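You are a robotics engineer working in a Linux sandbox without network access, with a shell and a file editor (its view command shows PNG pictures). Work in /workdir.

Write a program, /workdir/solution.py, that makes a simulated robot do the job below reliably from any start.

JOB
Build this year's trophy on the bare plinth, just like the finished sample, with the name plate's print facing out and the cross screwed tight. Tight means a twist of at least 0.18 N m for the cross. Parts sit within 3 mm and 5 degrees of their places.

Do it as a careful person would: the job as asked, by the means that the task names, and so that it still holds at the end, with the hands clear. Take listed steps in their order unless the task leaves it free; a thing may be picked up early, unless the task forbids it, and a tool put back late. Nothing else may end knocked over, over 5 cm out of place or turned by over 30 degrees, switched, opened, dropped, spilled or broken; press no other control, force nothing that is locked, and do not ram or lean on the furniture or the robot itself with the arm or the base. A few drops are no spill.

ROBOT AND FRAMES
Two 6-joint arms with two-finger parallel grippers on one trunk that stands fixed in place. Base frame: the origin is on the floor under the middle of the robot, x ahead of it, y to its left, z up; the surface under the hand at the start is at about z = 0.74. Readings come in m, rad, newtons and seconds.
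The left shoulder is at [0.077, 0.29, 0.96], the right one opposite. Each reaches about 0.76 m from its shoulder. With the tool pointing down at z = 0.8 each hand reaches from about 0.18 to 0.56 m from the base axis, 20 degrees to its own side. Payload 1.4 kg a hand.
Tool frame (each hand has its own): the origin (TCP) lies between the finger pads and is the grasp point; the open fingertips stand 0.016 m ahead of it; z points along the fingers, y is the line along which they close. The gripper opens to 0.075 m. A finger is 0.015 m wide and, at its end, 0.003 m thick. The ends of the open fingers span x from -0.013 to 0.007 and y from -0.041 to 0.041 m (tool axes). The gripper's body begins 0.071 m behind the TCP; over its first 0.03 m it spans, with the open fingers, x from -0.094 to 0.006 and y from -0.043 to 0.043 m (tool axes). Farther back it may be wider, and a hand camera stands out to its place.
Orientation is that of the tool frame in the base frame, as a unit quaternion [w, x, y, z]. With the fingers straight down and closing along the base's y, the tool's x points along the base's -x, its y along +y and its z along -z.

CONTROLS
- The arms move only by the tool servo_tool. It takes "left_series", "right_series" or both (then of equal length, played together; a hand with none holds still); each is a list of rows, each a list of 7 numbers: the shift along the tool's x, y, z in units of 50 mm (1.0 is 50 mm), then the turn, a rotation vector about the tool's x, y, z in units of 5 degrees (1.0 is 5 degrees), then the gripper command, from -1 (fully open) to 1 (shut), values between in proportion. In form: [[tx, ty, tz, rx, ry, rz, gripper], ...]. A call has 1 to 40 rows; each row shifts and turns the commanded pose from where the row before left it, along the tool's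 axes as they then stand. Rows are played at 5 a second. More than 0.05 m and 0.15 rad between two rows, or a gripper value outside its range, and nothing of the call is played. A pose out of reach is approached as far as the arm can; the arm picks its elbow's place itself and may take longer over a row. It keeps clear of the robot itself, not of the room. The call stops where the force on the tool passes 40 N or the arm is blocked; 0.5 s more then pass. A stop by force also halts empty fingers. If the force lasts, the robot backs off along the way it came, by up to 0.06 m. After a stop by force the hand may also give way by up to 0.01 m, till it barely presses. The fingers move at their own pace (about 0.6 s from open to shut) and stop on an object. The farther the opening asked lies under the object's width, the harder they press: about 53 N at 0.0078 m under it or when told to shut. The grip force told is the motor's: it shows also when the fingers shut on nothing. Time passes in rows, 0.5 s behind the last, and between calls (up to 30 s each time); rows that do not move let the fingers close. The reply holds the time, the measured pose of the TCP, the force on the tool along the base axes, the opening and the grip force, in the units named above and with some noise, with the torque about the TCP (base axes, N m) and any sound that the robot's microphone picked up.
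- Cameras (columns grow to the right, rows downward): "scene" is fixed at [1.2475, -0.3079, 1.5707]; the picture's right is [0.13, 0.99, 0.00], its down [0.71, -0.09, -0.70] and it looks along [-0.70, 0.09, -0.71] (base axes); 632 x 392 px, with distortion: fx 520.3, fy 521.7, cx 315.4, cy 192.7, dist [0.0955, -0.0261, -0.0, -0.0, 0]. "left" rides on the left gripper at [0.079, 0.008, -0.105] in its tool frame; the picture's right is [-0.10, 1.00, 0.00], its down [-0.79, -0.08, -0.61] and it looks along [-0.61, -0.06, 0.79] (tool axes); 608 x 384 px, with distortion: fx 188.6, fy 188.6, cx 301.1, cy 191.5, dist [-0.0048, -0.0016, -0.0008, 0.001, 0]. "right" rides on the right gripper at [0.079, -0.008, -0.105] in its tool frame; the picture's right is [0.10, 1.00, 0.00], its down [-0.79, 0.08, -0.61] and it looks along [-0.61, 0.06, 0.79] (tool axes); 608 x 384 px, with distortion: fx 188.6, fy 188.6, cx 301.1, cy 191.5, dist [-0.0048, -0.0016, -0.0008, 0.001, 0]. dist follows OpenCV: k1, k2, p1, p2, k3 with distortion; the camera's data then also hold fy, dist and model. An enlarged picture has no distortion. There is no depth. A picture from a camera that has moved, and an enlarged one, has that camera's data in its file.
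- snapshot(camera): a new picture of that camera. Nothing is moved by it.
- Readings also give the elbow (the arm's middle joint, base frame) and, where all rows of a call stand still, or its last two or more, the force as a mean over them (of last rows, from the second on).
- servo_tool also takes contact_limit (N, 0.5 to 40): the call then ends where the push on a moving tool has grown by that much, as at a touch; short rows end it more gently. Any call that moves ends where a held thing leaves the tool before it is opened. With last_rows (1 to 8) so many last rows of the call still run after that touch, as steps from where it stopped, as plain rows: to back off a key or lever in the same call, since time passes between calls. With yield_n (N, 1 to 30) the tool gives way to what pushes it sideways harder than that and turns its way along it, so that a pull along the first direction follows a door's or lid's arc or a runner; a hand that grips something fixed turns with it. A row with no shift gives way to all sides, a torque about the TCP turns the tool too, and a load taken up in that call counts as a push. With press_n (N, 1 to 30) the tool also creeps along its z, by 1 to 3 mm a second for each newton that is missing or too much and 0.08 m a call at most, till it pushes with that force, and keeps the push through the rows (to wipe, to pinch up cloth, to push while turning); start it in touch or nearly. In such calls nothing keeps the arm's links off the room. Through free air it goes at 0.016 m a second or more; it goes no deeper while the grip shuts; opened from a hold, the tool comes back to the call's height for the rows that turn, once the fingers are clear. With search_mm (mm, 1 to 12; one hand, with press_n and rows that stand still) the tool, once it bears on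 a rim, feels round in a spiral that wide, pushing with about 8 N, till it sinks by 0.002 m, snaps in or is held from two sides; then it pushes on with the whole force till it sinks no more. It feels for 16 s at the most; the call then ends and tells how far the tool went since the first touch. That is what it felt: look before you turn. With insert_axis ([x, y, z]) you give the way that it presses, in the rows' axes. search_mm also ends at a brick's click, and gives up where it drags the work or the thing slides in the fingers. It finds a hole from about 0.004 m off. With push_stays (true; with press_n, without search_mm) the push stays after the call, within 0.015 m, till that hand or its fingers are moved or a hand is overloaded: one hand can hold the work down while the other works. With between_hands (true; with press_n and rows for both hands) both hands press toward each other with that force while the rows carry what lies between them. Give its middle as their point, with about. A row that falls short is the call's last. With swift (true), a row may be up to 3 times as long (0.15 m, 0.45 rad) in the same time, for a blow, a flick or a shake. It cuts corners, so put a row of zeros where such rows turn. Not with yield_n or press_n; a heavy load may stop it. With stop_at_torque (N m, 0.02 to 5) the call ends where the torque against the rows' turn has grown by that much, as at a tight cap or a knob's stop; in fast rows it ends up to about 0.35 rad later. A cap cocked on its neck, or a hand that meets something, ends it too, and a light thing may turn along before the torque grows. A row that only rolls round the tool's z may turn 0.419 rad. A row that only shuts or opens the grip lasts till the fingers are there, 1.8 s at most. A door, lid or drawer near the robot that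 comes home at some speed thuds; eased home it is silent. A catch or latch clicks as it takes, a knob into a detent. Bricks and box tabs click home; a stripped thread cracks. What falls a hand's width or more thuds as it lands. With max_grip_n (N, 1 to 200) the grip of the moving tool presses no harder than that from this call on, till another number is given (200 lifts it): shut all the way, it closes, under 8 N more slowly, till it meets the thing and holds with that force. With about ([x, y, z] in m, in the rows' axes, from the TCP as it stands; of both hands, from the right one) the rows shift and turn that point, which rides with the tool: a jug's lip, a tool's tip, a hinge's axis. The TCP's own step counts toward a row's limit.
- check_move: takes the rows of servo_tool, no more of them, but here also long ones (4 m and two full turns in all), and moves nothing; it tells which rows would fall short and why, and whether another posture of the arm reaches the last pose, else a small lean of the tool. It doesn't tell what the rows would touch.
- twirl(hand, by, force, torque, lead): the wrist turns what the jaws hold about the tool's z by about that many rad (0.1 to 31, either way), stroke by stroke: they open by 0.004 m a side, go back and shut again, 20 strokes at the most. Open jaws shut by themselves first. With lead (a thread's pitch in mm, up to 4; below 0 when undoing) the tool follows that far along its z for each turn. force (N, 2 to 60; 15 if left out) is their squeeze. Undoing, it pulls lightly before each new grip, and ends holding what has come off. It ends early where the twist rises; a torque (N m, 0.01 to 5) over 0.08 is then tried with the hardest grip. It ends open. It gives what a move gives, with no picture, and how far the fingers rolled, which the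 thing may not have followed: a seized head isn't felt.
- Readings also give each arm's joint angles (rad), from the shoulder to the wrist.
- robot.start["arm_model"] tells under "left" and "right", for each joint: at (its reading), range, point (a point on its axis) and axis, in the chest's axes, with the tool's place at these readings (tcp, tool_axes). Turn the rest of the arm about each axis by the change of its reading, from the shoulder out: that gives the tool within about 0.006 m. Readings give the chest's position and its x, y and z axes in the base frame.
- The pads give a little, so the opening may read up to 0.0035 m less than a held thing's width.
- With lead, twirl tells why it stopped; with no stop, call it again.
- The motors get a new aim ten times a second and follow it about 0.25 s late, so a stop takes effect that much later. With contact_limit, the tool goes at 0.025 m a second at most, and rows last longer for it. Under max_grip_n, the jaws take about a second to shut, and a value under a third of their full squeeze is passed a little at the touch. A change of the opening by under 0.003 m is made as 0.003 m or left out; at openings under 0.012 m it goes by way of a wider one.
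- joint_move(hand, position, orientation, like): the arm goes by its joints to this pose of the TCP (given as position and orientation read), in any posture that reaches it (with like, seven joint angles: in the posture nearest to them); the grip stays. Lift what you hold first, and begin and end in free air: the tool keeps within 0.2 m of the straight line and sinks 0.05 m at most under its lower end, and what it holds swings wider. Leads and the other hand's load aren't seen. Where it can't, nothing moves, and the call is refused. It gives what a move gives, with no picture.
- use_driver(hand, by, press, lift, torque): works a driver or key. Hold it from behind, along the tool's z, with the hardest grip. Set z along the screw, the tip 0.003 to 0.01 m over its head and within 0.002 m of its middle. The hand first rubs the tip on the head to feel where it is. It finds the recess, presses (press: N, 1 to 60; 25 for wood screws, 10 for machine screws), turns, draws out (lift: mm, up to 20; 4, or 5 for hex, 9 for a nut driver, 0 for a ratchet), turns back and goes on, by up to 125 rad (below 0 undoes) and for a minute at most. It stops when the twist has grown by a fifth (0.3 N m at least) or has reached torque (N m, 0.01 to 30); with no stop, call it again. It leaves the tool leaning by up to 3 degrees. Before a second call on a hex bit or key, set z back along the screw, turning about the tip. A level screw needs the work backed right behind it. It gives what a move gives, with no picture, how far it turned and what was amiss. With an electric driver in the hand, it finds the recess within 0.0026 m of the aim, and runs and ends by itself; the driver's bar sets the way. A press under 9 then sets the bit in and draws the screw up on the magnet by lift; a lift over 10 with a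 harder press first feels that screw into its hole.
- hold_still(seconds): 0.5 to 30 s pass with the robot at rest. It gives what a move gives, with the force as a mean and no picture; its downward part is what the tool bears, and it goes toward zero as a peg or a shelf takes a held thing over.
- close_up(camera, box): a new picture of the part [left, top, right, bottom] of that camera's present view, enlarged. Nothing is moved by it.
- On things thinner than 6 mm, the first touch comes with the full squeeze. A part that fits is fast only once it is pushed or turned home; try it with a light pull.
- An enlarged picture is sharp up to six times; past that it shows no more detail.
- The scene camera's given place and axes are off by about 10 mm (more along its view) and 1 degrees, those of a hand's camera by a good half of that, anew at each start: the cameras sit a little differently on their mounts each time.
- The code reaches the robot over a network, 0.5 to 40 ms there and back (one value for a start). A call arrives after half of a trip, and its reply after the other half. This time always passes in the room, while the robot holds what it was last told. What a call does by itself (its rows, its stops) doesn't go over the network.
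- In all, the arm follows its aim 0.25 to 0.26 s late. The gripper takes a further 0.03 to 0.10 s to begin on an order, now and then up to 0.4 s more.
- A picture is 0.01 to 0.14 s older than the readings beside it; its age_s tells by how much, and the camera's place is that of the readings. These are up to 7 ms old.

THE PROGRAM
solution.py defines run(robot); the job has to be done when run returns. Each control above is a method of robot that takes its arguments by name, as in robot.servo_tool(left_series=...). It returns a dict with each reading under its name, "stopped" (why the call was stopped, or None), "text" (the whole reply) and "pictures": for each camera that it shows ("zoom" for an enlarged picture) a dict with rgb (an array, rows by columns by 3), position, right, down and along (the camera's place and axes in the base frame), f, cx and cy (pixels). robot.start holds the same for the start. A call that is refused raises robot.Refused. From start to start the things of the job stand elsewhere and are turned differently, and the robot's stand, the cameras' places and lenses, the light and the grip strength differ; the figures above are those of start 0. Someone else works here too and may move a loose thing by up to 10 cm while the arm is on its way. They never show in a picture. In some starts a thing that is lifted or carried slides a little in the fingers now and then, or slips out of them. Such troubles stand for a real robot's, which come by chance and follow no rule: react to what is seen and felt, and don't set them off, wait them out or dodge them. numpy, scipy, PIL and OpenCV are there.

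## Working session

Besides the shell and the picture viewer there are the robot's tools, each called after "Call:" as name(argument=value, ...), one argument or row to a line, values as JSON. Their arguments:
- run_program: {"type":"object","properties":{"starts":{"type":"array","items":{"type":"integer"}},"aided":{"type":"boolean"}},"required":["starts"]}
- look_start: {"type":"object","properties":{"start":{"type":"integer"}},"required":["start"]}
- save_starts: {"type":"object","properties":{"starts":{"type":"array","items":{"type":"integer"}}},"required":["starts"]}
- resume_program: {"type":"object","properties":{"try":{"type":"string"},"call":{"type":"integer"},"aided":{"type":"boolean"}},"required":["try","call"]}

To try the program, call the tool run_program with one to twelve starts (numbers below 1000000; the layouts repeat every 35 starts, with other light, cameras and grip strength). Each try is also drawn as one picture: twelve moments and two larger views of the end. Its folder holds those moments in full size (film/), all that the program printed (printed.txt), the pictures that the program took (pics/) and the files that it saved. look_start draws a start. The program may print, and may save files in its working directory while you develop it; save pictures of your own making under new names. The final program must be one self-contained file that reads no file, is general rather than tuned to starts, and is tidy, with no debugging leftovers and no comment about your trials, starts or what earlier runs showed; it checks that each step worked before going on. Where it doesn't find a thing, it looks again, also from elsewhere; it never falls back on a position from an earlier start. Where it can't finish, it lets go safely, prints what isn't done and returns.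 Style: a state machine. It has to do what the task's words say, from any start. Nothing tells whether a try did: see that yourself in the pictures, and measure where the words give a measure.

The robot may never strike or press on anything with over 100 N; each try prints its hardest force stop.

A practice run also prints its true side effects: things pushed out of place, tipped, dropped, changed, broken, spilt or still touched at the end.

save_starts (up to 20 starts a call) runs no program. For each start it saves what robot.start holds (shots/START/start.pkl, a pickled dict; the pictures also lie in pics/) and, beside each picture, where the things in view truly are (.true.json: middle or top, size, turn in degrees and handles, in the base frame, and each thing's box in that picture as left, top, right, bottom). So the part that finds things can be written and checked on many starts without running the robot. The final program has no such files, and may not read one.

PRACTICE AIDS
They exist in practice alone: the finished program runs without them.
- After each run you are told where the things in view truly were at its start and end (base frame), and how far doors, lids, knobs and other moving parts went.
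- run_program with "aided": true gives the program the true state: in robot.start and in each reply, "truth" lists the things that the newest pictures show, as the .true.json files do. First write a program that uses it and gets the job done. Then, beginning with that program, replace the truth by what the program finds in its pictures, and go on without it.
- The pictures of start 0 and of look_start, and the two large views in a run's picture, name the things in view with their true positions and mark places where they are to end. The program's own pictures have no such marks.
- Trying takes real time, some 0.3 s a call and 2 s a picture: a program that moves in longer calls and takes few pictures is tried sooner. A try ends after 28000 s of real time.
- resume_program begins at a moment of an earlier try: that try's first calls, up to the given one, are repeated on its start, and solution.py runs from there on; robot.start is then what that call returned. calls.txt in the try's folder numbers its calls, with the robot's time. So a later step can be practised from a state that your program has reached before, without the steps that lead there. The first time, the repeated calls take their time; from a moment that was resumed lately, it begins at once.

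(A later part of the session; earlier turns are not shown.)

```bash
cd /workdir; cat dev/a_geo.py dev/b_shapes.py
```

```text
from collections import Counter, namedtuple
from contextlib import suppress
from enum import Enum, auto
from functools import cached_property

import cv2
import numpy as np
from scipy.optimize import least_squares
from scipy.spatial import ConvexHull
from scipy.spatial.distance import cdist
from scipy.spatial.transform import Rotation

MM = 0.001
DEG = np.pi / 180
UP = np.array([0.0, 0.0, 1.0])


# ---------------------------------------------------------------- geometry

def turn(vector):
    """Rotation matrix of a rotation vector."""
    return cv2.Rodrigues(np.asarray(vector, float))[0]


def turn_vector(matrix):
    return Rotation.from_matrix(matrix).as_rotvec()


def pose(rotation=None, position=(0, 0, 0)):
    result = np.eye(4)
    if rotation is not None:
        result[:3, :3] = rotation
    result[:3, 3] = position
    return result


def standing(x, y, z, yaw=0.0):
    return pose(turn([0, 0, yaw]), (x, y, z))


def inverse(frame):
    return pose(frame[:3, :3].T, -frame[:3, :3].T @ frame[:3, 3])


def apply(frame, points):
    return np.asarray(points, float) @ frame[:3, :3].T + frame[:3, 3]


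def shifted(frame, shift):
    moved = np.array(frame, float)
    moved[..., :3, 3] += shift
    return moved


def unit(vector):
    return np.asarray(vector, float) / np.linalg.norm(vector)


def wrap(angle):
    return (angle + np.pi) % (2 * np.pi) - np.pi


def angle_between(a, b):
    return float(np.arccos(np.clip(unit(a) @ unit(b), -1, 1)))


def bearing(vector):
    return float(np.arctan2(vector[1], vector[0]))


def level(heading):
    return np.array([np.cos(heading), np.sin(heading), 0.0])


def leaning(heading, lean):
    """Tool axes with a level closing line and the fingers leaning from straight down toward the heading."""
    return turn([0, 0, heading]) @ turn([0, -lean, 0]) @ np.diag([-1.0, 1.0, -1.0])


def circle(radius, height, count=40):
    angles = np.arange(count) * 2 * np.pi / count
    return np.c_[radius * np.cos(angles), radius * np.sin(angles), np.full(count, height)]


def block(xs, ys, zs):
    return np.array([[x, y, z] for x in xs for y in ys for z in zs]) * MM


def lathe(profile):
    """Convex slices of a turned shape, from (radius, height) pairs in mm."""
    return [np.vstack([circle(*a), circle(*b)]) * MM for a, b in zip(profile, profile[1:]) if b[1] > a[1]]


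# ---------------------------------------------------------------- the things, in mm

class Shape:
    """A thing's convex pieces in its own frame, with z along its upright axis and the origin at its foot."""

    def __init__(self, pieces, material, details=()):
        self.pieces, self.material, self.details = pieces, material, list(details)
        self.points = np.vstack(pieces)
        low, high = self.points.min(0), self.points.max(0)
        self.corners = block(*np.c_[low, high] / MM)
        self.middle, self.radius, self.height = (low + high) / 2, high[0], high[2]
        self.weight = sum(ConvexHull(piece).volume for piece in pieces) * (2600 if material == "white" else 8000) * 9.8


class TurnedPart(Shape):
    """A part with a hole for the rod. It is pinched from a height upward, where its side is straight."""

    def __init__(self, material, pinch, profile):
        super().__init__(lathe(profile), material, [circle(4.3, profile[-1][1]) * MM])
        self.pinch = pinch * MM
        widest = max(radius for radius, height in profile if height >= pinch)
        self.width = 2 * widest * MM
        self.waist = (pinch + max(height for radius, height in profile if radius > widest - 0.1)) / 2 * MM


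def ring(radius):
    return TurnedPart("brass", 2.5, [(radius - 1.4, 0), (radius, 1), (radius, 9), (radius - 1.4, 10)])


def bevelled(xs, ys, zs, by=0.45):
    inner = [(low + by, high - by) for low, high in (xs, ys, zs)]
    return np.vstack([block(xs, inner[1], inner[2]), block(inner[0], ys, inner[2]), block(inner[0], inner[1], zs)])


STACK = {
    "round foot": TurnedPart("white", 2.5, [(27.6, 0), (29, 0.9), (29, 9), (25.5, 9.6), (25.5, 13), (24.2, 14)]),
    "large ring": ring(23),
    "cone": TurnedPart("white", 18, [(20, 0), (20, 3), (18.3, 7), (16.55, 11), (15.4, 15), (14.5, 19), (14.5, 26)]),
    "medium ring": ring(17),
    "stem": TurnedPart("white", 23, [(13, 0), (12.55, 3), (11.4, 9), (10.5, 15), (9.85, 21), (9.5, 27), (9.55, 34)]),
    "small ring": ring(12),
    "collar": TurnedPart("white", 3.5, [(12, 0), (18, 2.5), (18, 10.5), (12, 13)]),
    "neck": TurnedPart("brass", 5, [(8.5, 0), (8.5, 15)]),
    "crown": TurnedPart("white", 13, [(11.5, 0), (13.5, 8), (17.5, 16), (17.5, 24), (13, 28.5), (8, 31)]),
}
CROSS = Shape(lathe([(9, 0), (9, 10), (6.8, 11.5)]) + [bevelled((-4.85, 4.85), (-4.9, 4.9), (9, 39.85)),
                                                        bevelled((-14.85, 14.85), (-4.85, 4.85), (21.1, 30.85))], "brass")
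PLATE = Shape([bevelled((-1.5, 1.5), (-35, 35), (0, 34), 0.2)], "brass")        # its print faces along -x
PLATE_TOP = bevelled((-1.5, 1.5), (-35, 35), (9, 34), 0.2)                      # what a slot leaves in view
SHAPES = {"name plate": PLATE, **STACK, "cross": CROSS}                         # in the order of the work
HOLDER = block((-18, 18), (-45, 45), (-3, 9))
AT_REST = {**SHAPES, "name plate": Shape([HOLDER, PLATE_TOP], "yellow", [PLATE_TOP]), "holder": Shape([HOLDER], "yellow")}

# The plinth's frame: origin on its top face at the rod, x away from the slot.
PLINTH_HEIGHT, ROD_LENGTH, ROD_RADIUS, SLOT_X = 30 * MM, 169 * MM, 3.77 * MM, -60.17 * MM
PLINTH_BLOCK = [block((-73, 57), (-60, 60), (-29, 0))]
PLINTH_FACE = [np.vstack([block((-72.4, 56.4), (-59.4, 59.4), (0,)), block((-73, 57), (-60, 60), (-0.43,))])]
SLOT_RIM = [block((-64.77, -55.56), (-38.17, 38.17), (0, 0.01))]
SLOT = [block((-62.29, -58.05), (-35.9, 35.9), (0, 0.01))]
ROD = lathe([(3.77, 0), (3.77, 163)])
ROD_TIP = lathe([(3.86, 163), (3.86, 166.5), (3.1, 168.9)])
PLINTH_POINTS = block((-73, -8, 57), (-60, 0, 60), (0,))
STACK_HEIGHTS = dict(zip(STACK, np.cumsum([0.0] + [part.height for part in STACK.values()])))
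SLOT_DEPTH = 9 * MM
CROSS_SEAT = 162 * MM       # height of the screwed-on cross above the plinth
THREAD_PITCH = 1.25 * MM
CROSS_TILT = 98 * DEG       # the cross lies on the rim of its foot and on its top


def goal_on_plinth(name):
    if name == "name plate":
        return pose(None, (SLOT_X, 0, -SLOT_DEPTH))
    return pose(None, (0, 0, CROSS_SEAT if name == "cross" else STACK_HEIGHTS[name]))


def placed(name):
    """A thing's pieces in their place on the plinth."""
    return [apply(goal_on_plinth(name), piece) for piece in SHAPES[name].pieces]


def resting(shape, rotation):
    """The pose in which a turned shape touches a level plane, with its middle over the origin."""
    return pose(rotation, -np.r_[rotation[:2] @ shape.middle, np.min(shape.points @ rotation[2])])


def rests(name):
    """The poses in which a thing may lie at the origin of a level plane."""
    if name in STACK:
        rotations = [np.eye(3)]
    elif name == "cross":
        rotations = [turn(yaw * UP) @ turn([CROSS_TILT, 0, 0]) for yaw in np.arange(0, 360, 12) * DEG]
    else:
        rotations = [turn(yaw * UP) for yaw in np.arange(-90, 90, 10) * DEG]
    return [resting(AT_REST[name], rotation) for rotation in rotations]


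FINGER_SECTIONS = [(16, -4.1, 2.8), (1.8, -16.8, 5.25), (-11.3, -24.6, 7.55), (-35, -38.3, 17.3), (-71, -60, 30)]


def fingers(opening):
    """Convex pieces of both fingers in the tool's frame, from sections of (z, least x, thickness)."""
    half = opening / MM / 2
    return [np.vstack([block((low, 7), (side * half, side * (half + thick)), (z,)) for z, low, thick in pair])
            for pair in zip(FINGER_SECTIONS, FINGER_SECTIONS[1:]) for side in (-1, 1)]
```

```bash
cd /workdir; cat dev/c_view.py dev/d_body.py
```

```text
# ---------------------------------------------------------------- pictures

class View:
    """An enlarged (distortion-free) picture, its lens and its material maps."""

    def __init__(self, picture, camera=None, table_colour=None):
        self.camera = camera
        self.rgb = picture["rgb"].astype(np.float32)
        self.height, self.width = self.rgb.shape[:2]
        self.focal = picture["f"]
        self.centre = np.array([picture["cx"], picture["cy"]])
        logs = np.log(cv2.GaussianBlur(self.rgb, (0, 0), 0.9) + 6.0)
        green, blue, light = logs[..., 1] - logs[..., 0], logs[..., 2] - logs[..., 1], logs[..., 1]
        reddish = (green < -0.42) & (blue > -0.5) & (logs[..., 0] > 3.7)
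        if reddish.mean() > 0.15 or table_colour is None:
            table_colour = [float(np.median(m[reddish])) for m in (green, blue, light)] if reddish.any() \
                else [-0.68, -0.12, 4.2]
        self.table_colour = table_colour
        green, blue, light = (m - c for m, c in zip((green, blue, light), table_colour))
        brass, yellow = ramp(-blue, 0.25, 0.55), ramp(-blue, 0.14, 0.26)
        grey = ramp(green, 0.17, 0.37) * (1 - brass)
        bright = ramp(light, 0.15, 0.45)
        self.maps = {"brass": brass, "yellow": yellow, "grey": grey, "white": grey * ramp(light, 0.0, 0.3),
                     "dark": np.maximum(grey * (1 - bright), ramp(-light, 0.45, 0.8)),
                     "table": (1 - yellow) * (1 - grey)}

    @cached_property
    def over_table(self):
        """The convex outline of the table's top, which parts things at its edge from the floor beyond."""
        mask = np.zeros((self.height, self.width), np.uint8)
        top = cv2.findNonZero(np.uint8(grown(grown(self.maps["table"] > 0.8, -3), 2)))
        return (mask if top is None else cv2.fillConvexPoly(mask, cv2.convexHull(top), 1)) > 0

    def project(self, points):
        return points[..., :2] / np.maximum(points[..., 2:], 0.005) * self.focal + self.centre

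    def ray(self, pixel):
        return np.r_[(np.asarray(pixel) - self.centre) / self.focal, 1.0]

    def on_plane(self, pixel, height):
        """Where the ray through a pixel meets a level plane; far away if it does not."""
        ray = self.camera[:3, :3] @ self.ray(pixel)
        return self.camera[:3, 3] + ray * (height - self.camera[2, 3]) / min(ray[2], -0.02)

    def contains(self, pixels, margin=0.0):
        return np.all((pixels > margin) & (pixels < [self.width - 1 - margin, self.height - 1 - margin]), axis=-1)

    def across(self, image, pixels, normals, offsets):
        """Samples of an image along the normals through the pixels."""
        at = (pixels[:, None] + offsets[None, :, None] * normals[:, None]).astype(np.float32)
        return cv2.remap(image, at[..., 0], at[..., 1], cv2.INTER_LINEAR, borderMode=cv2.BORDER_REPLICATE)

    def material_edges(self, pixels, normals, material, reach):
        """Offsets at which a material ends along each normal, and how clearly it does."""
        band = int(np.clip(reach // 2, 2, 6))
        offsets = np.arange(-reach - band, reach + band) + 0.5
        sums = np.cumsum(np.pad(self.across(self.maps[material], pixels, normals, offsets), ((0, 0), (1, 0))), 1)
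        step = (2 * sums[:, band:-band] - sums[:, :-2 * band] - sums[:, 2 * band:]) / band
        places = np.arange(-reach, reach + 1)
        best = np.argmax(step * (1 - 0.3 * np.abs(places) / reach), 1)
        return places[best].astype(float), step[np.arange(len(best)), best]

    def colour_edges(self, pixels, normals, reach):
        """Sub-pixel offsets of the strongest colour step along each normal, and its clarity."""
        offsets = np.arange(-reach - 2, reach + 2.01, 0.5)
        colours = self.across(self.rgb, pixels, normals, offsets)
        smooth = (colours[:, :-2] + colours[:, 1:-1] + colours[:, 2:]) / 3
        step = np.linalg.norm(smooth[:, 4:] - smooth[:, :-4], axis=2)
        places = offsets[3:-3]
        best = 1 + np.argmax((step * (1 - 0.4 * np.abs(places) / reach))[:, 1:-1], 1)
        before, peak, after = (step[np.arange(len(best)), best + k] for k in (-1, 0, 1))
        fraction = np.clip((before - after) / np.minimum(2 * (before - 2 * peak + after), -1e-3), -1, 1)
        return places[best] + 0.5 * fraction, np.clip((peak - 4) / 16, 0, 1)


def ramp(values, low, high):
    return np.clip((values - low) / (high - low), 0, 1).astype(np.float32)


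def hull_of(view, points):
    """Indices and pixels of the convex outline of camera-frame points, with its outward normals."""
    pixels = view.project(points)
    order = cv2.convexHull(pixels.astype(np.float32), returnPoints=False, clockwise=False).ravel()
    sides = np.roll(pixels[order], -1, 0) - pixels[order]
    lengths = np.maximum(np.linalg.norm(sides, axis=1), 1e-9)
    return order, pixels[order], np.c_[sides[:, 1], -sides[:, 0]] / lengths[:, None], lengths


def within(hull, pixels, margin=0.0):
    _, corners, normals, _ = hull
    return np.all(pixels @ normals.T - np.sum(corners * normals, 1) < margin, axis=1)


def outline(view, pieces, frame, covers=(), spacing=3.0):
    """Points on the visible silhouette of a union of convex pieces (in their own frame) and their normals.

    frame takes the pieces into the camera's frame; covers are pieces that hide them, already in that frame.
    """
    hulls = [hull_of(view, apply(frame, piece)) for piece in pieces]
    points, normals, owners = [], [], []
    for index, (piece, (order, _, outward, lengths)) in enumerate(zip(pieces, hulls)):
        ends = np.cumsum(lengths)
        at = np.arange(0.5, ends[-1], max(spacing, ends[-1] / 600))
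        side = np.searchsorted(ends, at)
        share = (1 - (ends[side] - at) / lengths[side])[:, None]
        points.append(piece[order[side]] * (1 - share) + piece[np.roll(order, -1)[side]] * share)
        normals.append(outward[side])
        owners.append(np.full(len(at), index))
    points, normals, owners = np.vstack(points), np.vstack(normals), np.concatenate(owners)
    pixels = view.project(apply(frame, points))
    keep = view.contains(pixels, 3)
    for index, hull in enumerate(hulls):
        keep &= (owners == index) | ~within(hull, pixels + 0.3 * normals)
    for cover in covers:
        keep &= ~within(hull_of(view, cover), pixels, 2 + view.focal * 0.004)
    return points[keep], normals[keep]


def blobs(mask, least):
    """The mask of each connected patch that has at least so many pixels."""
    count, labels, stats, _ = cv2.connectedComponentsWithStats(mask.astype(np.uint8))
    return [labels == index for index in range(1, count) if stats[index, cv2.CC_STAT_AREA] >= least]


def grown(mask, by):
    size = 2 * abs(by) + 1
    return (cv2.dilate if by > 0 else cv2.erode)(mask.astype(np.uint8), np.ones((size, size), np.uint8)) > 0


def centroid(mask):
    moments = cv2.moments(mask.astype(np.uint8))
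    return np.array([moments["m10"], moments["m01"]]) / max(moments["m00"], 1)


def silhouette(view, pieces, frame):
    mask = np.zeros((view.height, view.width), np.uint8)
    for piece in pieces:
        corners = np.clip(hull_of(view, apply(frame, piece))[1], -4000, 4000)
        cv2.fillConvexPoly(mask, np.round(corners * 8).astype(np.int32), 1, shift=3)
    return mask > 0


def sighted(view, features, frame, angle):
    """Swings a guessed pose about the camera, by at most an angle, to where its outline best meets its material.

    Returns how well it meets there, and that pose.
    """
    reach = int(np.clip(angle * view.focal, 4, 400))
    step = max(1, reach // 40)
    shifts = np.arange(-(reach // step), reach // step + 1)
    total = np.zeros((len(shifts), len(shifts)))
    for pieces, material in features:
        small = cv2.resize(view.maps[material], None, fx=1 / step, fy=1 / step, interpolation=cv2.INTER_AREA)
        margin = len(shifts) // 2
        mask = np.zeros(np.array(small.shape) + 2 * margin, np.uint8)
        for piece in pieces:
            corners = np.clip(hull_of(view, apply(frame, piece))[1] / step + margin, -4000, 4000)
            cv2.fillConvexPoly(mask, np.round(corners * 8).astype(np.int32), 1, shift=3)
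        ring = np.ones((7, 7), np.uint8)
        inner, outer = mask - cv2.erode(mask, ring), cv2.dilate(mask, ring) - mask
        template = (inner / max(inner.sum(), 1) - outer / max(outer.sum(), 1)).astype(np.float32)
        total += cv2.matchTemplate(np.pad(small - 0.5, 2 * margin), template, cv2.TM_CCORR)
    total *= 1 - 0.25 * np.hypot(*np.meshgrid(shifts, shifts)) * step / reach
    row, column = np.unravel_index(np.argmax(total), total.shape)
    middle = np.clip(view.project(apply(frame, np.vstack(features[0][0]).mean(0))), 0, [view.width, view.height])
    before, after = unit(view.ray(middle)), unit(view.ray(middle + step * shifts[[column, row]]))
    return total.max() / len(features), pose(turn(np.cross(before, after))) @ frame


class Fit:
    """A shape's pose in the camera's frame, fitted to the edges in one or more views from one place.

    features: (view, convex pieces, material or None, covers) for each outline that is to be matched.
    spread: how far the guess may be off, along and about the shape's own axes.
    """

    def __init__(self, features, guess, spread, reaches=(24, 12, 6, -3, -2)):
        self.frame, self.support, self.error = guess, 0.0, np.inf
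        self.covariance = np.diag(np.square(spread))
        change = np.zeros(6)
        for reach in reaches:
            matches = [self.match(*feature, reach) for feature in features]
            if sum(np.count_nonzero(match[-1] > 0.3) for match in matches) < 12:
                self.support = 0.0
                return
            for _ in range(4):
                slopes, misses, weights = (np.concatenate(part) for part in
                                           zip(*(self.linearise(*match) for match in matches)))
                scale = max(0.6, abs(reach) / 4)
                trust = weights / (1 + (misses / scale) ** 2) ** 2 / (2.5 * scale) ** 2
                information = (slopes.T * trust) @ slopes + np.diag(1 / np.square(spread))
                change += np.linalg.solve(information, (slopes.T * trust) @ misses - change / np.square(spread))
                self.frame = guess @ pose(turn(change[3:]), change[:3])
        self.covariance = np.linalg.inv(information)
        close = (np.abs(misses) < 1.2) & (weights > 0.3)
        self.support = float(close.mean())
        self.error = float(np.sqrt(np.mean(misses[close] ** 2))) if close.any() else np.inf

    def match(self, view, pieces, material, covers, reach):
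        """Positive reaches look for the end of the material, negative ones for the exact colour step."""
        points, normals = outline(view, pieces, self.frame, covers)
        pixels = view.project(apply(self.frame, points))
        if not len(points):
            offsets = weights = np.zeros(0)
        elif reach > 0 and material:
            offsets, weights = view.material_edges(pixels, normals, material, reach)
            weights = np.where(weights > 0.3, weights, 0.0)
        else:
            offsets, weights = view.colour_edges(pixels, normals, abs(reach))
        return view, points, normals, pixels + offsets[:, None] * normals, weights

    def linearise(self, view, points, normals, targets, weights):
        seen = apply(self.frame, points)
        depth = np.maximum(seen[:, 2:], 0.005)
        along = view.focal / depth * np.c_[normals, -np.sum(normals * seen[:, :2], 1) / depth[:, 0]]
        along = along @ self.frame[:3, :3]
        return np.c_[along, np.cross(points, along)], np.sum((targets - view.project(seen)) * normals, 1), weights


# ---------------------------------------------------------------- the arms' geometry

MOVING = [0, 1, 3, 4, 5, 6]                    # the third of the seven listed joints is rigid
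STRAIGHT = np.array([0, 0, np.pi / 2, 0, np.pi / 2, 0])      # upper arm upright, forearm and tool ahead
WIDEST = 75 * MM
PAD_POINT = np.array([3.5, 0, 12.5]) * MM      # where the pads meet a thing, in the tool's frame
FINGER_CORNERS = block((7, -5), (0,), (16,))   # the first is the lowest point of a finger that leans ahead


def spin(axis, angles):
    """Rotation matrices about one axis, for an array of angles."""
    skew = np.cross(np.eye(3), axis)
    return np.eye(3) + np.sin(angles)[..., None, None] * skew + (1 - np.cos(angles))[..., None, None] * (skew @ skew)


class Linkage:
    """Forward and inverse kinematics of one arm."""

    def __init__(self, model, chest):
        self.stand = np.eye(4)          # how the arm's mount lies off its place
        self.zero = np.array(model["at"])[MOVING]
        self.limits = np.array(model["range"])[MOVING]
        self.points = np.array(model["point"])[MOVING] + chest
        self.axes = np.array([unit(axis) for axis in np.array(model["axis"])[MOVING]])
        self.tool = pose(Rotation.from_matrix(np.array(model["tool_axes"]).T).as_matrix(), model["tcp"] + chest)
        self.tool, self.points, self.axes = self.chain(STRAIGHT)
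        self.zero = STRAIGHT
        self.base = self.points[0]
        self.wrist = np.array([self.points[4, 0], self.points[5, 1], self.points[5, 2]])
        self.wrist_in_tool = apply(inverse(self.tool), self.wrist)

    def chain(self, joints):
        """Tool pose, joint points and joint axes for one posture or an array of them."""
        joints = np.asarray(joints, float)
        rotation = np.broadcast_to(self.stand[:3, :3], joints.shape[:-1] + (3, 3))
        shift = np.broadcast_to(self.stand[:3, 3], joints.shape[:-1] + (3,))
        points, axes = [], []
        for index, (point, axis) in enumerate(zip(self.points, self.axes)):
            points.append(rotation @ point + shift)
            axes.append(rotation @ axis)
            rotation = rotation @ spin(axis, joints[..., index] - self.zero[index])
            shift = points[-1] - rotation @ point
        tool = np.zeros(joints.shape[:-1] + (4, 4))
        tool[..., :3, :] = rotation @ self.tool[:3]
        tool[..., :3, 3] += shift
        tool[..., 3, 3] = 1
        return tool, np.stack(points, -2), np.stack(axes, -2)

    def forward(self, joints):
        return self.chain(joints)[0]

    def jacobian(self, joints, point=None):
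        """Shift of a point of the hand (the TCP by default) and turn of the hand, per turn of each joint."""
        tool, points, axes = self.chain(joints)
        return np.vstack([np.cross(axes, (tool[:3, 3] if point is None else point) - points).T, axes.T])

    def backward(self, tools):
        """The elbow-up posture for one tool pose or an array of them; NaN where the arm is too short."""
        tools = inverse(self.stand) @ tools
        rotation = tools[..., :3, :3]
        wrist = rotation @ self.wrist_in_tool + tools[..., :3, 3] - self.base
        swing = np.arctan2(wrist[..., 1], wrist[..., 0])
        local = spin(UP, -swing) @ rotation
        yaw = np.arcsin(np.clip(local[..., 1, 2], -1, 1))
        pitch = np.arctan2(-local[..., 2, 2], local[..., 0, 2])
        roll = np.arctan2(-local[..., 1, 0], local[..., 1, 1])
        shoulder, upper, fore = (v[0] + 1j * v[2] for v in np.diff(self.points[:4], axis=0))
        target = (np.hypot(wrist[..., 0], wrist[..., 1]) + 1j * wrist[..., 2] - shoulder
                  - (self.wrist[0] - self.points[3, 0]) * np.exp(-1j * pitch))
        cosine = (np.abs(target) ** 2 + abs(upper) ** 2 - abs(fore) ** 2) / (2 * np.abs(target) * abs(upper))
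        rise = np.angle(target) + np.arccos(np.where(np.abs(cosine) < 0.995, cosine, np.nan))
        first = np.angle(upper) - rise
        second = np.angle(fore) - np.angle(target - abs(upper) * np.exp(1j * rise))
        turns = np.stack([swing, first, second - first, pitch - second, yaw, -roll], -1)
        return STRAIGHT + turns * np.sign(self.axes[np.arange(6), [2, 1, 1, 1, 2, 0]])

    def weight_torques(self, joints, load=None):
        """Roughly the torque about each joint of the arm's own weight, or else of a load between the pads."""
        tool, points, axes = self.chain(joints)
        lumps = ((10.3, points[..., 2, :], 2), (13.7, points[..., 3, :], 3), (5.4, tool[..., :3, 3], 4))
        if load is not None:
            lumps = ((load, tool[..., :3, :] @ np.r_[PAD_POINT, 1], 6),)
        return sum(np.sum(axes * np.cross(place[..., None, :] - points, -weight * UP), -1) * (np.arange(6) < borne_by)
                   for weight, place, borne_by in lumps)

    def slack(self, joints):
        """How far a posture keeps from the joints' ends (rad) and from full stretch (dm); negative if out of reach."""
        margins = np.minimum(joints - self.limits[:, 0], self.limits[:, 1] - joints) - [0, 0, 0, 0, 0.3, 0]
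        upper, fore = np.diff(self.points[1:4], axis=0)
        bend = angle_between(upper, fore) + joints[..., 2] - STRAIGHT[2]
        stretch = 10 * (np.linalg.norm(upper) + np.linalg.norm(fore)) * (0.995 - np.cos(bend / 2))
        return np.nan_to_num(np.minimum(margins.min(-1), stretch), nan=-1.0)


def hand_spheres(opening):
    """Spheres (tool x, y, z and radius) that fill the fingers, the gripper's body and its camera."""
    spheres = []
    for side in (-1, 1):
        for x, z in ((5, 14), (-4, 14), (4, 3), (-12, 3), (3, -12), (-22, -10), (0, -28), (-20, -28), (-36, -26),
                     (-3, -48), (-26, -48), (-52, -48), (-2, -64), (-30, -64), (-60, -64), (-86, -64)):
            radius = np.interp(z, (-64, 14), (11, 2))
            spheres.append((x, side * (opening / MM / 2 + np.interp(z, (-64, 14), (20, 2))), z, radius))
    spheres += [(x, y, -79, 16) for x in (-8, -32, -58, -82) for y in (-30, 0, 30)]
    spheres += [(-44, 0, z, 32) for z in (-115, -145, -175)] + [(-82, 0, -103, 16)]
    spheres += [(x, 0, -124, 9) for x in (0, 15, 30, 45, 60)] + [(88, y, -124, 17) for y in (-7, 7)]
    return np.array(spheres) * MM


def arm_spheres(linkage, joints, opening, load=None):
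    """Centres (one set for each posture) and radii of spheres that fill the hand, its load and the arm."""
    tool, points, axes = linkage.chain(np.atleast_2d(joints))
    local = hand_spheres(opening) if load is None else np.vstack([hand_spheres(opening), load])
    centres = [local[:, :3] @ tool[:, :3, :3].swapaxes(1, 2) + tool[:, None, :3, 3]]
    outward = axes[:, 4] * np.sign(linkage.axes[4, 2])
    centres.append(np.stack([points[:, 4] + 0.022 * outward, points[:, 3] + 0.02 * outward], 1))
    for start, end, shares in ((3, 2, (0.2, 0.4, 0.6, 0.8, 1.0)), (2, 1, (0.3, 0.55))):
        centres.append(np.stack([points[:, start] + s * (points[:, end] - points[:, start]) for s in shares], 1))
    return np.concatenate(centres, 1), np.r_[local[:, 3], 0.052, 0.056, np.full(7, 0.05)]


def prism(x, y, top, length=0.0, width=0.0, yaw=0.0, radius=0.0):
    """An upright obstacle: a box, a cylinder or a box with round corners."""
    return np.array([x, y, top, length / 2, width / 2, yaw, radius])


def distances(prisms, centres):
    """Distance of each centre to the nearest prism."""
    x, y, top, half_length, half_width, yaw, radius = np.asarray(prisms).T
    dx, dy = centres[..., 0, None] - x, centres[..., 1, None] - y
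    along = np.abs(dx * np.cos(yaw) + dy * np.sin(yaw)) - half_length
    across = np.abs(dy * np.cos(yaw) - dx * np.sin(yaw)) - half_width
    side = np.hypot(np.maximum(along, 0), np.maximum(across, 0)) + np.minimum(np.maximum(along, across), 0) - radius
    above = centres[..., 2, None] - top
    return (np.hypot(np.maximum(side, 0), np.maximum(above, 0)) + np.minimum(np.maximum(side, above), 0)).min(-1)
```

```bash
cd /workdir; cat dev/e_arm.py
```

```text
# ---------------------------------------------------------------- one arm

SHELF = prism(0.045, 0, 0.85, 0.255, 0.86)      # the robot's own, on which both arms stand
OWN_BODY = [SHELF, prism(-0.01, 0, 2.0, radius=0.04),
            prism(0.06, 0.3, 1.0, radius=0.05), prism(0.06, -0.3, 1.0, radius=0.05)]
ARMS_DISAGREE = 0.015       # how far the two arms' notions of one place may differ
DEAD_BAND = np.array([5, 5, 14, 15, 11, 11]) * 0.001        # how far each motor trails its aim, by friction
LOADED_BAND = np.array([0, 1.9, 0, 0, 0, 0]) * 0.001        # more of that for each N m on the shoulder
SAG = np.array([0, 0, -6, 1, 0, 0]) * 0.001                 # how far the aim has to lead against gravity
PLAY = np.array([3.3, 1.5, 0.6, 0.4, 2.3, 1.2]) * 0.001     # how far each link trails its motor
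STIFFNESS = np.array([80.0, 80, 80, 10, 10, 10])            # N m for each radian between aim and motor
SCATTER = np.array([1.5, 2.5, 2, 2, 1.2, 1.5]) * 0.001      # how unsure the size of a small step is
JOINT_SETS = np.arange(1, 64)[:, None] >> np.arange(6) & 1


class Trouble(Exception):
    """A step did not work; the state machine decides how to go on."""


def camera_pose(picture):
    axes = np.c_[picture["right"], picture["down"], picture["along"]]
    return pose(Rotation.from_matrix(axes).as_matrix(), picture["position"])


def gauge_of(tolerances, yaw=0.02, way=UP):
    """Turns a miss in place and turn into multiples of its tolerances; sideways misses count from a line that way."""
    gauge = np.eye(6)
    gauge[:2, 2] = -way[:2] / way[2]
    return gauge / np.r_[tolerances, 0.02, 0.02, yaw][:, None]


def unhidden(eyes, points, centres, radii):
    """For each eye and its point: does the sight line pass clear of the spheres?"""
    lines = points - eyes
    lengths = np.sum(lines ** 2, 1)[:, None]
    along = lines @ centres.T - np.sum(lines * eyes, 1)[:, None]
    away = np.sum(centres ** 2, 1) - 2 * eyes @ centres.T + np.sum(eyes ** 2, 1)[:, None]
    shares = np.clip(along / lengths, 0, 1)
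    return np.all(away - 2 * shares * along + shares ** 2 * lengths > (radii + 0.004) ** 2, axis=1)


def unblocked(eyes, points, obstacles, margin=0.0):
    """For each eye and its point: does the sight line pass clear of the obstacles?"""
    shares = np.linspace(0.03, 0.9, 30)[:, None, None] ** 1.5
    return distances(obstacles, points + shares * (eyes - points)).min(0) > margin


class Arm:
    """Moves one arm through postures and takes pictures with its camera.

    Postures are true joint angles; motors and aim are angles as the robot reads and commands them.
    """

    def __init__(self, robot, side):
        start = robot.start
        self.robot, self.side = robot, side
        self.linkage, self.as_read = (Linkage(start["arm_model"][side], np.array(start["chest position"])) for _ in range(2))
        self.offsets = np.zeros(6)      # true angles less read angles, without load
        self.flex = np.zeros(6)         # more of that for each N m on a joint
        self.links = np.array(start[side + "_joint angles"])[MOVING]
        self.read(start)
        self.aim = self.motors.copy()
        self.grip = -1.0
        self.weight = 0.0               # of what it holds
        self.load = self.other = None
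        picture = start["pictures"][side]
        self.lens = picture["f"], np.array([picture["cx"], picture["cy"]]), np.array(picture["rgb"].shape[1::-1])
        self.mount = inverse(self.as_read.forward(self.motors)) @ camera_pose(picture)
        self.table_colour = None

    def read(self, reply):
        """Takes in a reply. The finely read TCP sharpens the coarsely read joint angles."""
        motors = np.array(reply[self.side + "_joint angles"])[MOVING]
        slopes = self.as_read.jacobian(motors)[:3]
        miss = reply[self.side + "_position"] - self.as_read.forward(motors)[:3, 3]
        self.motors = motors + slopes.T @ np.linalg.solve(slopes @ slopes.T + 0.01 * np.eye(3), miss)
        self.links = np.clip(self.links, self.motors - PLAY, self.motors + PLAY)
        self.opening = reply[self.side + "_gripper_width"]
        self.force = np.array(reply[self.side + "_contact_force"])
        self.twist = reply[self.side + "_ft_torque"][2]
        self.reply = reply

    def bent(self, links):
        """The true posture for the links' read angles."""
        return links + self.offsets + self.flex * self.linkage.weight_torques(links + self.offsets)

    @property
    def joints(self):
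        return self.bent(self.links)

    @property
    def tool(self):
        return self.linkage.forward(self.joints)

    @property
    def camera(self):
        return self.tool @ self.mount

    def sag(self, postures):
        """How far the aim has to lead against gravity."""
        return SAG - self.linkage.weight_torques(postures, self.weight) / STIFFNESS

    def band(self, postures):
        """How far the aim has to lead against friction and play."""
        return DEAD_BAND + PLAY + LOADED_BAND * np.abs(self.linkage.weight_torques(postures))

    @property
    def easy_aim(self):
        """The aim under which no joint creeps on."""
        return self.links + self.sag(self.joints)

    def posture(self, tools):
        return self.linkage.backward(tools)

    def play(self, aims, **options):
        """Plays one row for each aim, more for a long step. Returns why the robot stopped short, or None."""
        chain = [self.aim]
        for aim in aims:
            step = inverse(self.as_read.forward(chain[-1])) @ self.as_read.forward(aim)
            count = 1 + int(max(np.linalg.norm(step[:3, 3]) / 0.047, np.linalg.norm(turn_vector(step[:3, :3])) / 0.143))
            chain += list(np.linspace(chain[-1], aim, count + 1)[1:])
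        for first in range(0, len(chain) - 1, 40):
            tools = self.as_read.forward(chain[first:first + 41])
            steps = [inverse(a) @ b for a, b in zip(tools, tools[1:])]
            rows = [[*(step[:3, 3] / 0.05), *(turn_vector(step[:3, :3]) / (5 * DEG)), self.grip] for step in steps]
            reply = self.robot.servo_tool(**{self.side + "_series": np.array(rows).tolist()}, **options)
            self.read(reply)
            self.aim = chain[first + len(rows)]
            if reply["stopped"] or "commanded pose is now" in reply["text"]:
                self.aim = self.motors.copy()
                return reply["stopped"] or "short"
        return None

    def ease(self):
        """Sets the aim outright to where the arm is, which rows alone cannot do. For free air only."""
        aim = self.easy_aim
        tool = self.as_read.forward(aim)
        try:
            self.read(self.robot.joint_move(
                hand=self.side, position=tool[:3, 3].tolist(), like=self.reply[self.side + "_joint angles"],
                orientation=np.roll(Rotation.from_matrix(tool[:3, :3]).as_quat(), 1).tolist()))
            self.aim = aim
        except self.robot.Refused:
            self.play([aim])

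    def paced(self, corners, stride):
        """Postures along a chain of postures, at most a stride apart, starting and ending gently."""
        fine = np.vstack([np.linspace(a, b, 12, endpoint=False) for a, b in zip(corners, corners[1:])] + [corners[-1]])
        tools = self.linkage.forward(fine)
        shifts = np.linalg.norm(np.diff(tools[:, :3, 3], axis=0), axis=1)
        turns = np.linalg.norm(np.diff(tools[:, :3, :3], axis=0), axis=(1, 2)) / np.sqrt(2)
        cost = np.r_[0, np.cumsum(np.max([shifts / stride, turns / min(0.12, 5 * stride),
                                          np.abs(np.diff(fine, axis=0)).max(1) / 0.16], 0) + 1e-9)]
        count = int(np.ceil(cost[-1]))
        weights = np.ones(count) if count < 4 else np.r_[0.3, 0.7, np.ones(count - 1), 0.6, 0.3, 0.1]
        marks = np.cumsum(weights) / weights.sum() * cost[-1]
        return np.stack([np.interp(marks, cost, fine[:, k]) for k in range(6)], 1)

    def follow(self, postures, stride):
        """Goes through the postures, each motor's aim leading by its friction."""
        if np.any(self.linkage.slack(np.array(postures)) < -0.02):
            raise Trouble("the %s arm cannot reach that far" % self.side)
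        start = self.joints
        path = self.paced(np.vstack([start, postures]), stride)
        bending = self.flex * (self.linkage.weight_torques(path) - self.linkage.weight_torques(start))
        reached, ways, aims = self.links, np.zeros(6), []
        for links, band, sag in zip(self.links + path - start - bending, self.band(path), self.sag(path)):
            moves = np.abs(links - reached) > 0.001
            ways = np.where(moves, np.sign(links - reached), ways)
            reached = np.where(moves, links, reached)
            aims.append(reached + ways * band + sag)
        self.links = np.where(ways, reached - ways, self.links)
        stopped = self.play(aims)
        if stopped:
            raise Trouble("the %s arm was stopped (%s)" % (self.side, stopped))

    def move(self, postures, stride=0.028, free=False):
        """Follows the postures and ends with the aims at ease, so that no joint creeps on."""
        self.follow(postures, stride)
        if free:
            self.ease()
        else:
            self.play([self.easy_aim])

    def press(self, point, force):
        """Pushes with a point of the hand by aiming beyond it, as far as the joints give under that force."""
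        give = self.linkage.jacobian(self.joints, apply(self.tool, point))[:3].T @ force / STIFFNESS
        for share in (1.0, 0.8, 0.6):
            aim = self.easy_aim + share * give
            if not self.play([*np.linspace(self.aim, aim, 8)[1:], aim, aim]):
                return
        raise Trouble("the %s hand cannot keep up its push" % self.side)

    def glide(self, tools, stride=0.012, free=False):
        """Goes straight from each tool pose to the next."""
        postures = []
        for start, end in zip([self.tool] + tools, tools):
            swing = turn_vector(start[:3, :3].T @ end[:3, :3])
            postures += [self.posture(pose(start[:3, :3] @ turn(share * swing), start[:3, 3] + share * (end - start)[:3, 3]))
                         for share in np.linspace(0.2, 1, 5)]
        self.move(postures, stride, free=free)

    def settle(self, goal, gauge, point):
        """Nudges single joints until a point of the hand and the hand's turn are within tolerance of the goal.

        The gauge turns a miss into multiples of its tolerance. The aim of a joint that sticks leads more each time.
        """
        ways, leads = np.zeros(6), np.zeros(6)
        for count in range(25):
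            tool, joints = self.tool, self.joints
            miss = gauge @ np.r_[apply(goal, point) - apply(tool, point), turn_vector(goal[:3, :3] @ tool[:3, :3].T)]
            if np.linalg.norm(miss[:3]) < 1 and np.linalg.norm(miss[3:]) < 1.5:
                return count
            slopes = gauge @ self.linkage.jacobian(joints, apply(tool, point))
            steps = np.array([np.linalg.lstsq(slopes * used, miss, rcond=None)[0] * used for used in JOINT_SETS])
            step = steps[np.argmin(np.sum((miss - steps @ slopes.T) ** 2, 1) + JOINT_SETS @ np.sum((slopes * SCATTER) ** 2, 0))]
            leads = np.where(np.sign(step) * ways > 0, leads + 0.0025, 0.0)
            ways, target = np.sign(step), self.easy_aim + step
            if leads.max() > 0.025 or self.linkage.slack(joints + step) < -0.02:
                raise Trouble("the %s hand is held back by something" % self.side)
            aim = target + ways * (self.band(joints) + leads)
            before=self.motors,self.links
            self.play([*np.linspace(self.aim, aim, 2 + int(np.abs(step).max() / 0.012))[1:], aim, target])
            DEV.setdefault('nudges',[]).append((self.side,count,miss,step,leads,aim,*before,self.motors,self.links,self.band(joints),self.sag(joints),joints,self.weight))
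        return -1

    def set_opening(self, opening, **options):
        self.grip = float(np.clip(1 - 2 * opening / WIDEST, -1, 1))
        self.play([self.aim] * 3, **options)

    def spheres(self, postures, opening=None):
        """The spheres that fill the arm as it is, or with an empty hand of the given opening."""
        return arm_spheres(self.linkage, postures, *((self.opening, self.load) if opening is None else (opening,)))

    def clearance(self, postures, obstacles, opening=None, alone=False):
        """Least distance of arm, hand and load to the obstacles and (unless alone) the other arm, for each posture."""
        centres, radii = self.spheres(postures, opening)
        others = OWN_BODY[:2] + [min(OWN_BODY[2:], key=lambda body: body[1] * self.linkage.base[1])]
        gaps = distances(list(obstacles) + others, centres) - radii
        gaps[:, :-7] = np.minimum(gaps[:, :-7], distances(OWN_BODY[2:], centres[:, :-7]) - radii[:-7])
        if alone:
            return gaps.min(1)
        return np.minimum(gaps.min(1), self.apart(postures, self.other, [self.other.joints], opening))

    def apart(self, postures, other, other_postures, opening=None):
        """For each posture: the least distance to the other arm in any of its postures."""
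        centres, radii = self.spheres(postures, opening)
        theirs, their_radii = other.spheres(other_postures)
        gaps = np.full(centres.shape[:2], np.inf)
        for radius in np.unique(their_radii):
            balls = theirs[:, their_radii == radius].reshape(-1, 3)
            gaps = np.minimum(gaps, cdist(centres.reshape(-1, 3), balls).min(1).reshape(gaps.shape) - radius)
        return (gaps - radii).min(1) - ARMS_DISAGREE

    def finger_covers(self):
        """The fingers in their own camera's frame."""
        return [apply(inverse(self.mount), piece) for piece in fingers(self.opening)]

    def sees(self, postures, points, obstacles=(), opening=None, alone=False):
        """For each posture and point: is the point in the picture, hidden by no part of the robot and no obstacle?"""
        cameras = self.linkage.forward(np.atleast_2d(postures)) @ self.mount
        eyes, points = np.broadcast_arrays(cameras[:, None, :3, 3], points)
        local = (points - eyes) @ cameras[:, :3, :3]
        focal, centre, size = self.lens
        pixels = local[..., :2] / np.maximum(local[..., 2:], 0.01) * focal + centre
        seen = np.all((pixels > 10) & (pixels < size - 10), axis=2)
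        shares = (SHELF[2] - points[..., 2:]) / np.maximum(eyes[..., 2:] - points[..., 2:], 1e-6)
        seen &= (shares[..., 0] < 0) | (shares[..., 0] > 1) | (distances([SHELF], points + shares * (eyes - points)) > 0.004)
        spheres = hand_spheres(self.opening if opening is None else opening)[:-7]
        seen[seen] = unhidden(0 * local[seen], local[seen], apply(inverse(self.mount), spheres[:, :3]), spheres[:, 3])
        if not alone:
            centres, radii = self.other.spheres(self.other.joints, self.other.opening)
            seen[seen] = unhidden(eyes[seen], points[seen], centres[0], radii)
        if len(obstacles):
            seen[seen] = unblocked(eyes[seen], points[seen], obstacles)
        return seen

    def route(self, goal, obstacles, margin=0.03):
        """Postures that lead to the goal well clear of the obstacles; the margin is less only near both ends."""
        start = self.joints
        ends = self.linkage.forward(np.array([start, goal]))[:, :3, 3]
        at_ends = self.clearance([start, goal], obstacles)
        if not at_ends[1] > 0:
            raise Trouble("the %s arm has no room where it is to go" % self.side)

        def passable(a, b):
            line = np.linspace(a, b, 3 + int(np.abs(a - b).max() / 0.04))
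            away = np.linalg.norm(self.linkage.forward(line)[:, None, :3, 3] - ends, axis=2)
            needed = np.minimum(margin, (at_ends - 0.003 + 0.15 * away).min(1))
            return np.all(self.clearance(line, obstacles) > needed)

        def raised(joints, by):
            return np.maximum(joints - [0, by, 0, 0, 0, 0], self.linkage.limits[:, 0] + 0.05)

        def lifted(joints, by):
            above = self.linkage.backward(shifted(self.linkage.forward(joints), by * UP))
            return above if self.linkage.slack(above) > 0.03 else raised(joints, 2 * by)

        if passable(start, goal):
            return [goal]
        exits, entries = ([end] + [lifted(end, by) for by in (0.06, 0.13, 0.22)] + [raised(end, by) for by in (0.5, 0.8)]
                          for end in (start, goal))
        random = np.random.default_rng(0)
        for attempt in range(12):
            exits = [q for q in exits if self.linkage.slack(q) > 0.02 and passable(start, q)] + [start]
            entries = [q for q in entries if self.linkage.slack(q) > 0.02 and passable(q, goal)] + [goal]
            pairs = sorted(((a, b) for a in exits for b in entries),
                           key=lambda pair: np.linalg.norm(np.diff([start, *pair, goal], axis=0), axis=1).sum())
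            for a, b in pairs[:60]:
                if passable(a, b):
                    return [a, b, goal]
            exits, entries = ([raised(end, 0.4) + random.normal(0, 0.3, 6) for _ in range(10)] for end in (start, goal))
        raise Trouble("no clear way for the %s arm" % self.side)

    def go(self, goal, obstacles):
        self.move(self.route(goal, obstacles), free=True)

    def look(self, points=None, border=1.25):
        """An enlarged view that takes in the given points; without points, the widest view."""
        local = block((-900, 900), (-900, 900), (100,)) if points is None else apply(inverse(self.camera), points)
        box = zoom_box(self.lens, local, border)
        picture = self.robot.close_up(camera=self.side, box=box)["pictures"]["zoom"]
        view = View(picture, self.camera, self.table_colour)
        self.table_colour = view.table_colour
        note(shot=(self,picture))
        return view


def zoom_box(lens, points, border):
    focal, centre, size = lens
    pixels = np.atleast_2d(points)[:, :2] / np.maximum(np.atleast_2d(points)[:, 2:], 0.01) * focal + centre
    low, high = np.clip(pixels.min(0), 0, size), np.clip(pixels.max(0), 0, size)
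    half = size / 2 * np.clip(border * np.max((high - low) / size), 1 / 6, 0.98)
    middle = np.clip((low + high) / 2, half, size - half)
    return np.r_[middle - half, middle + half].tolist()
```

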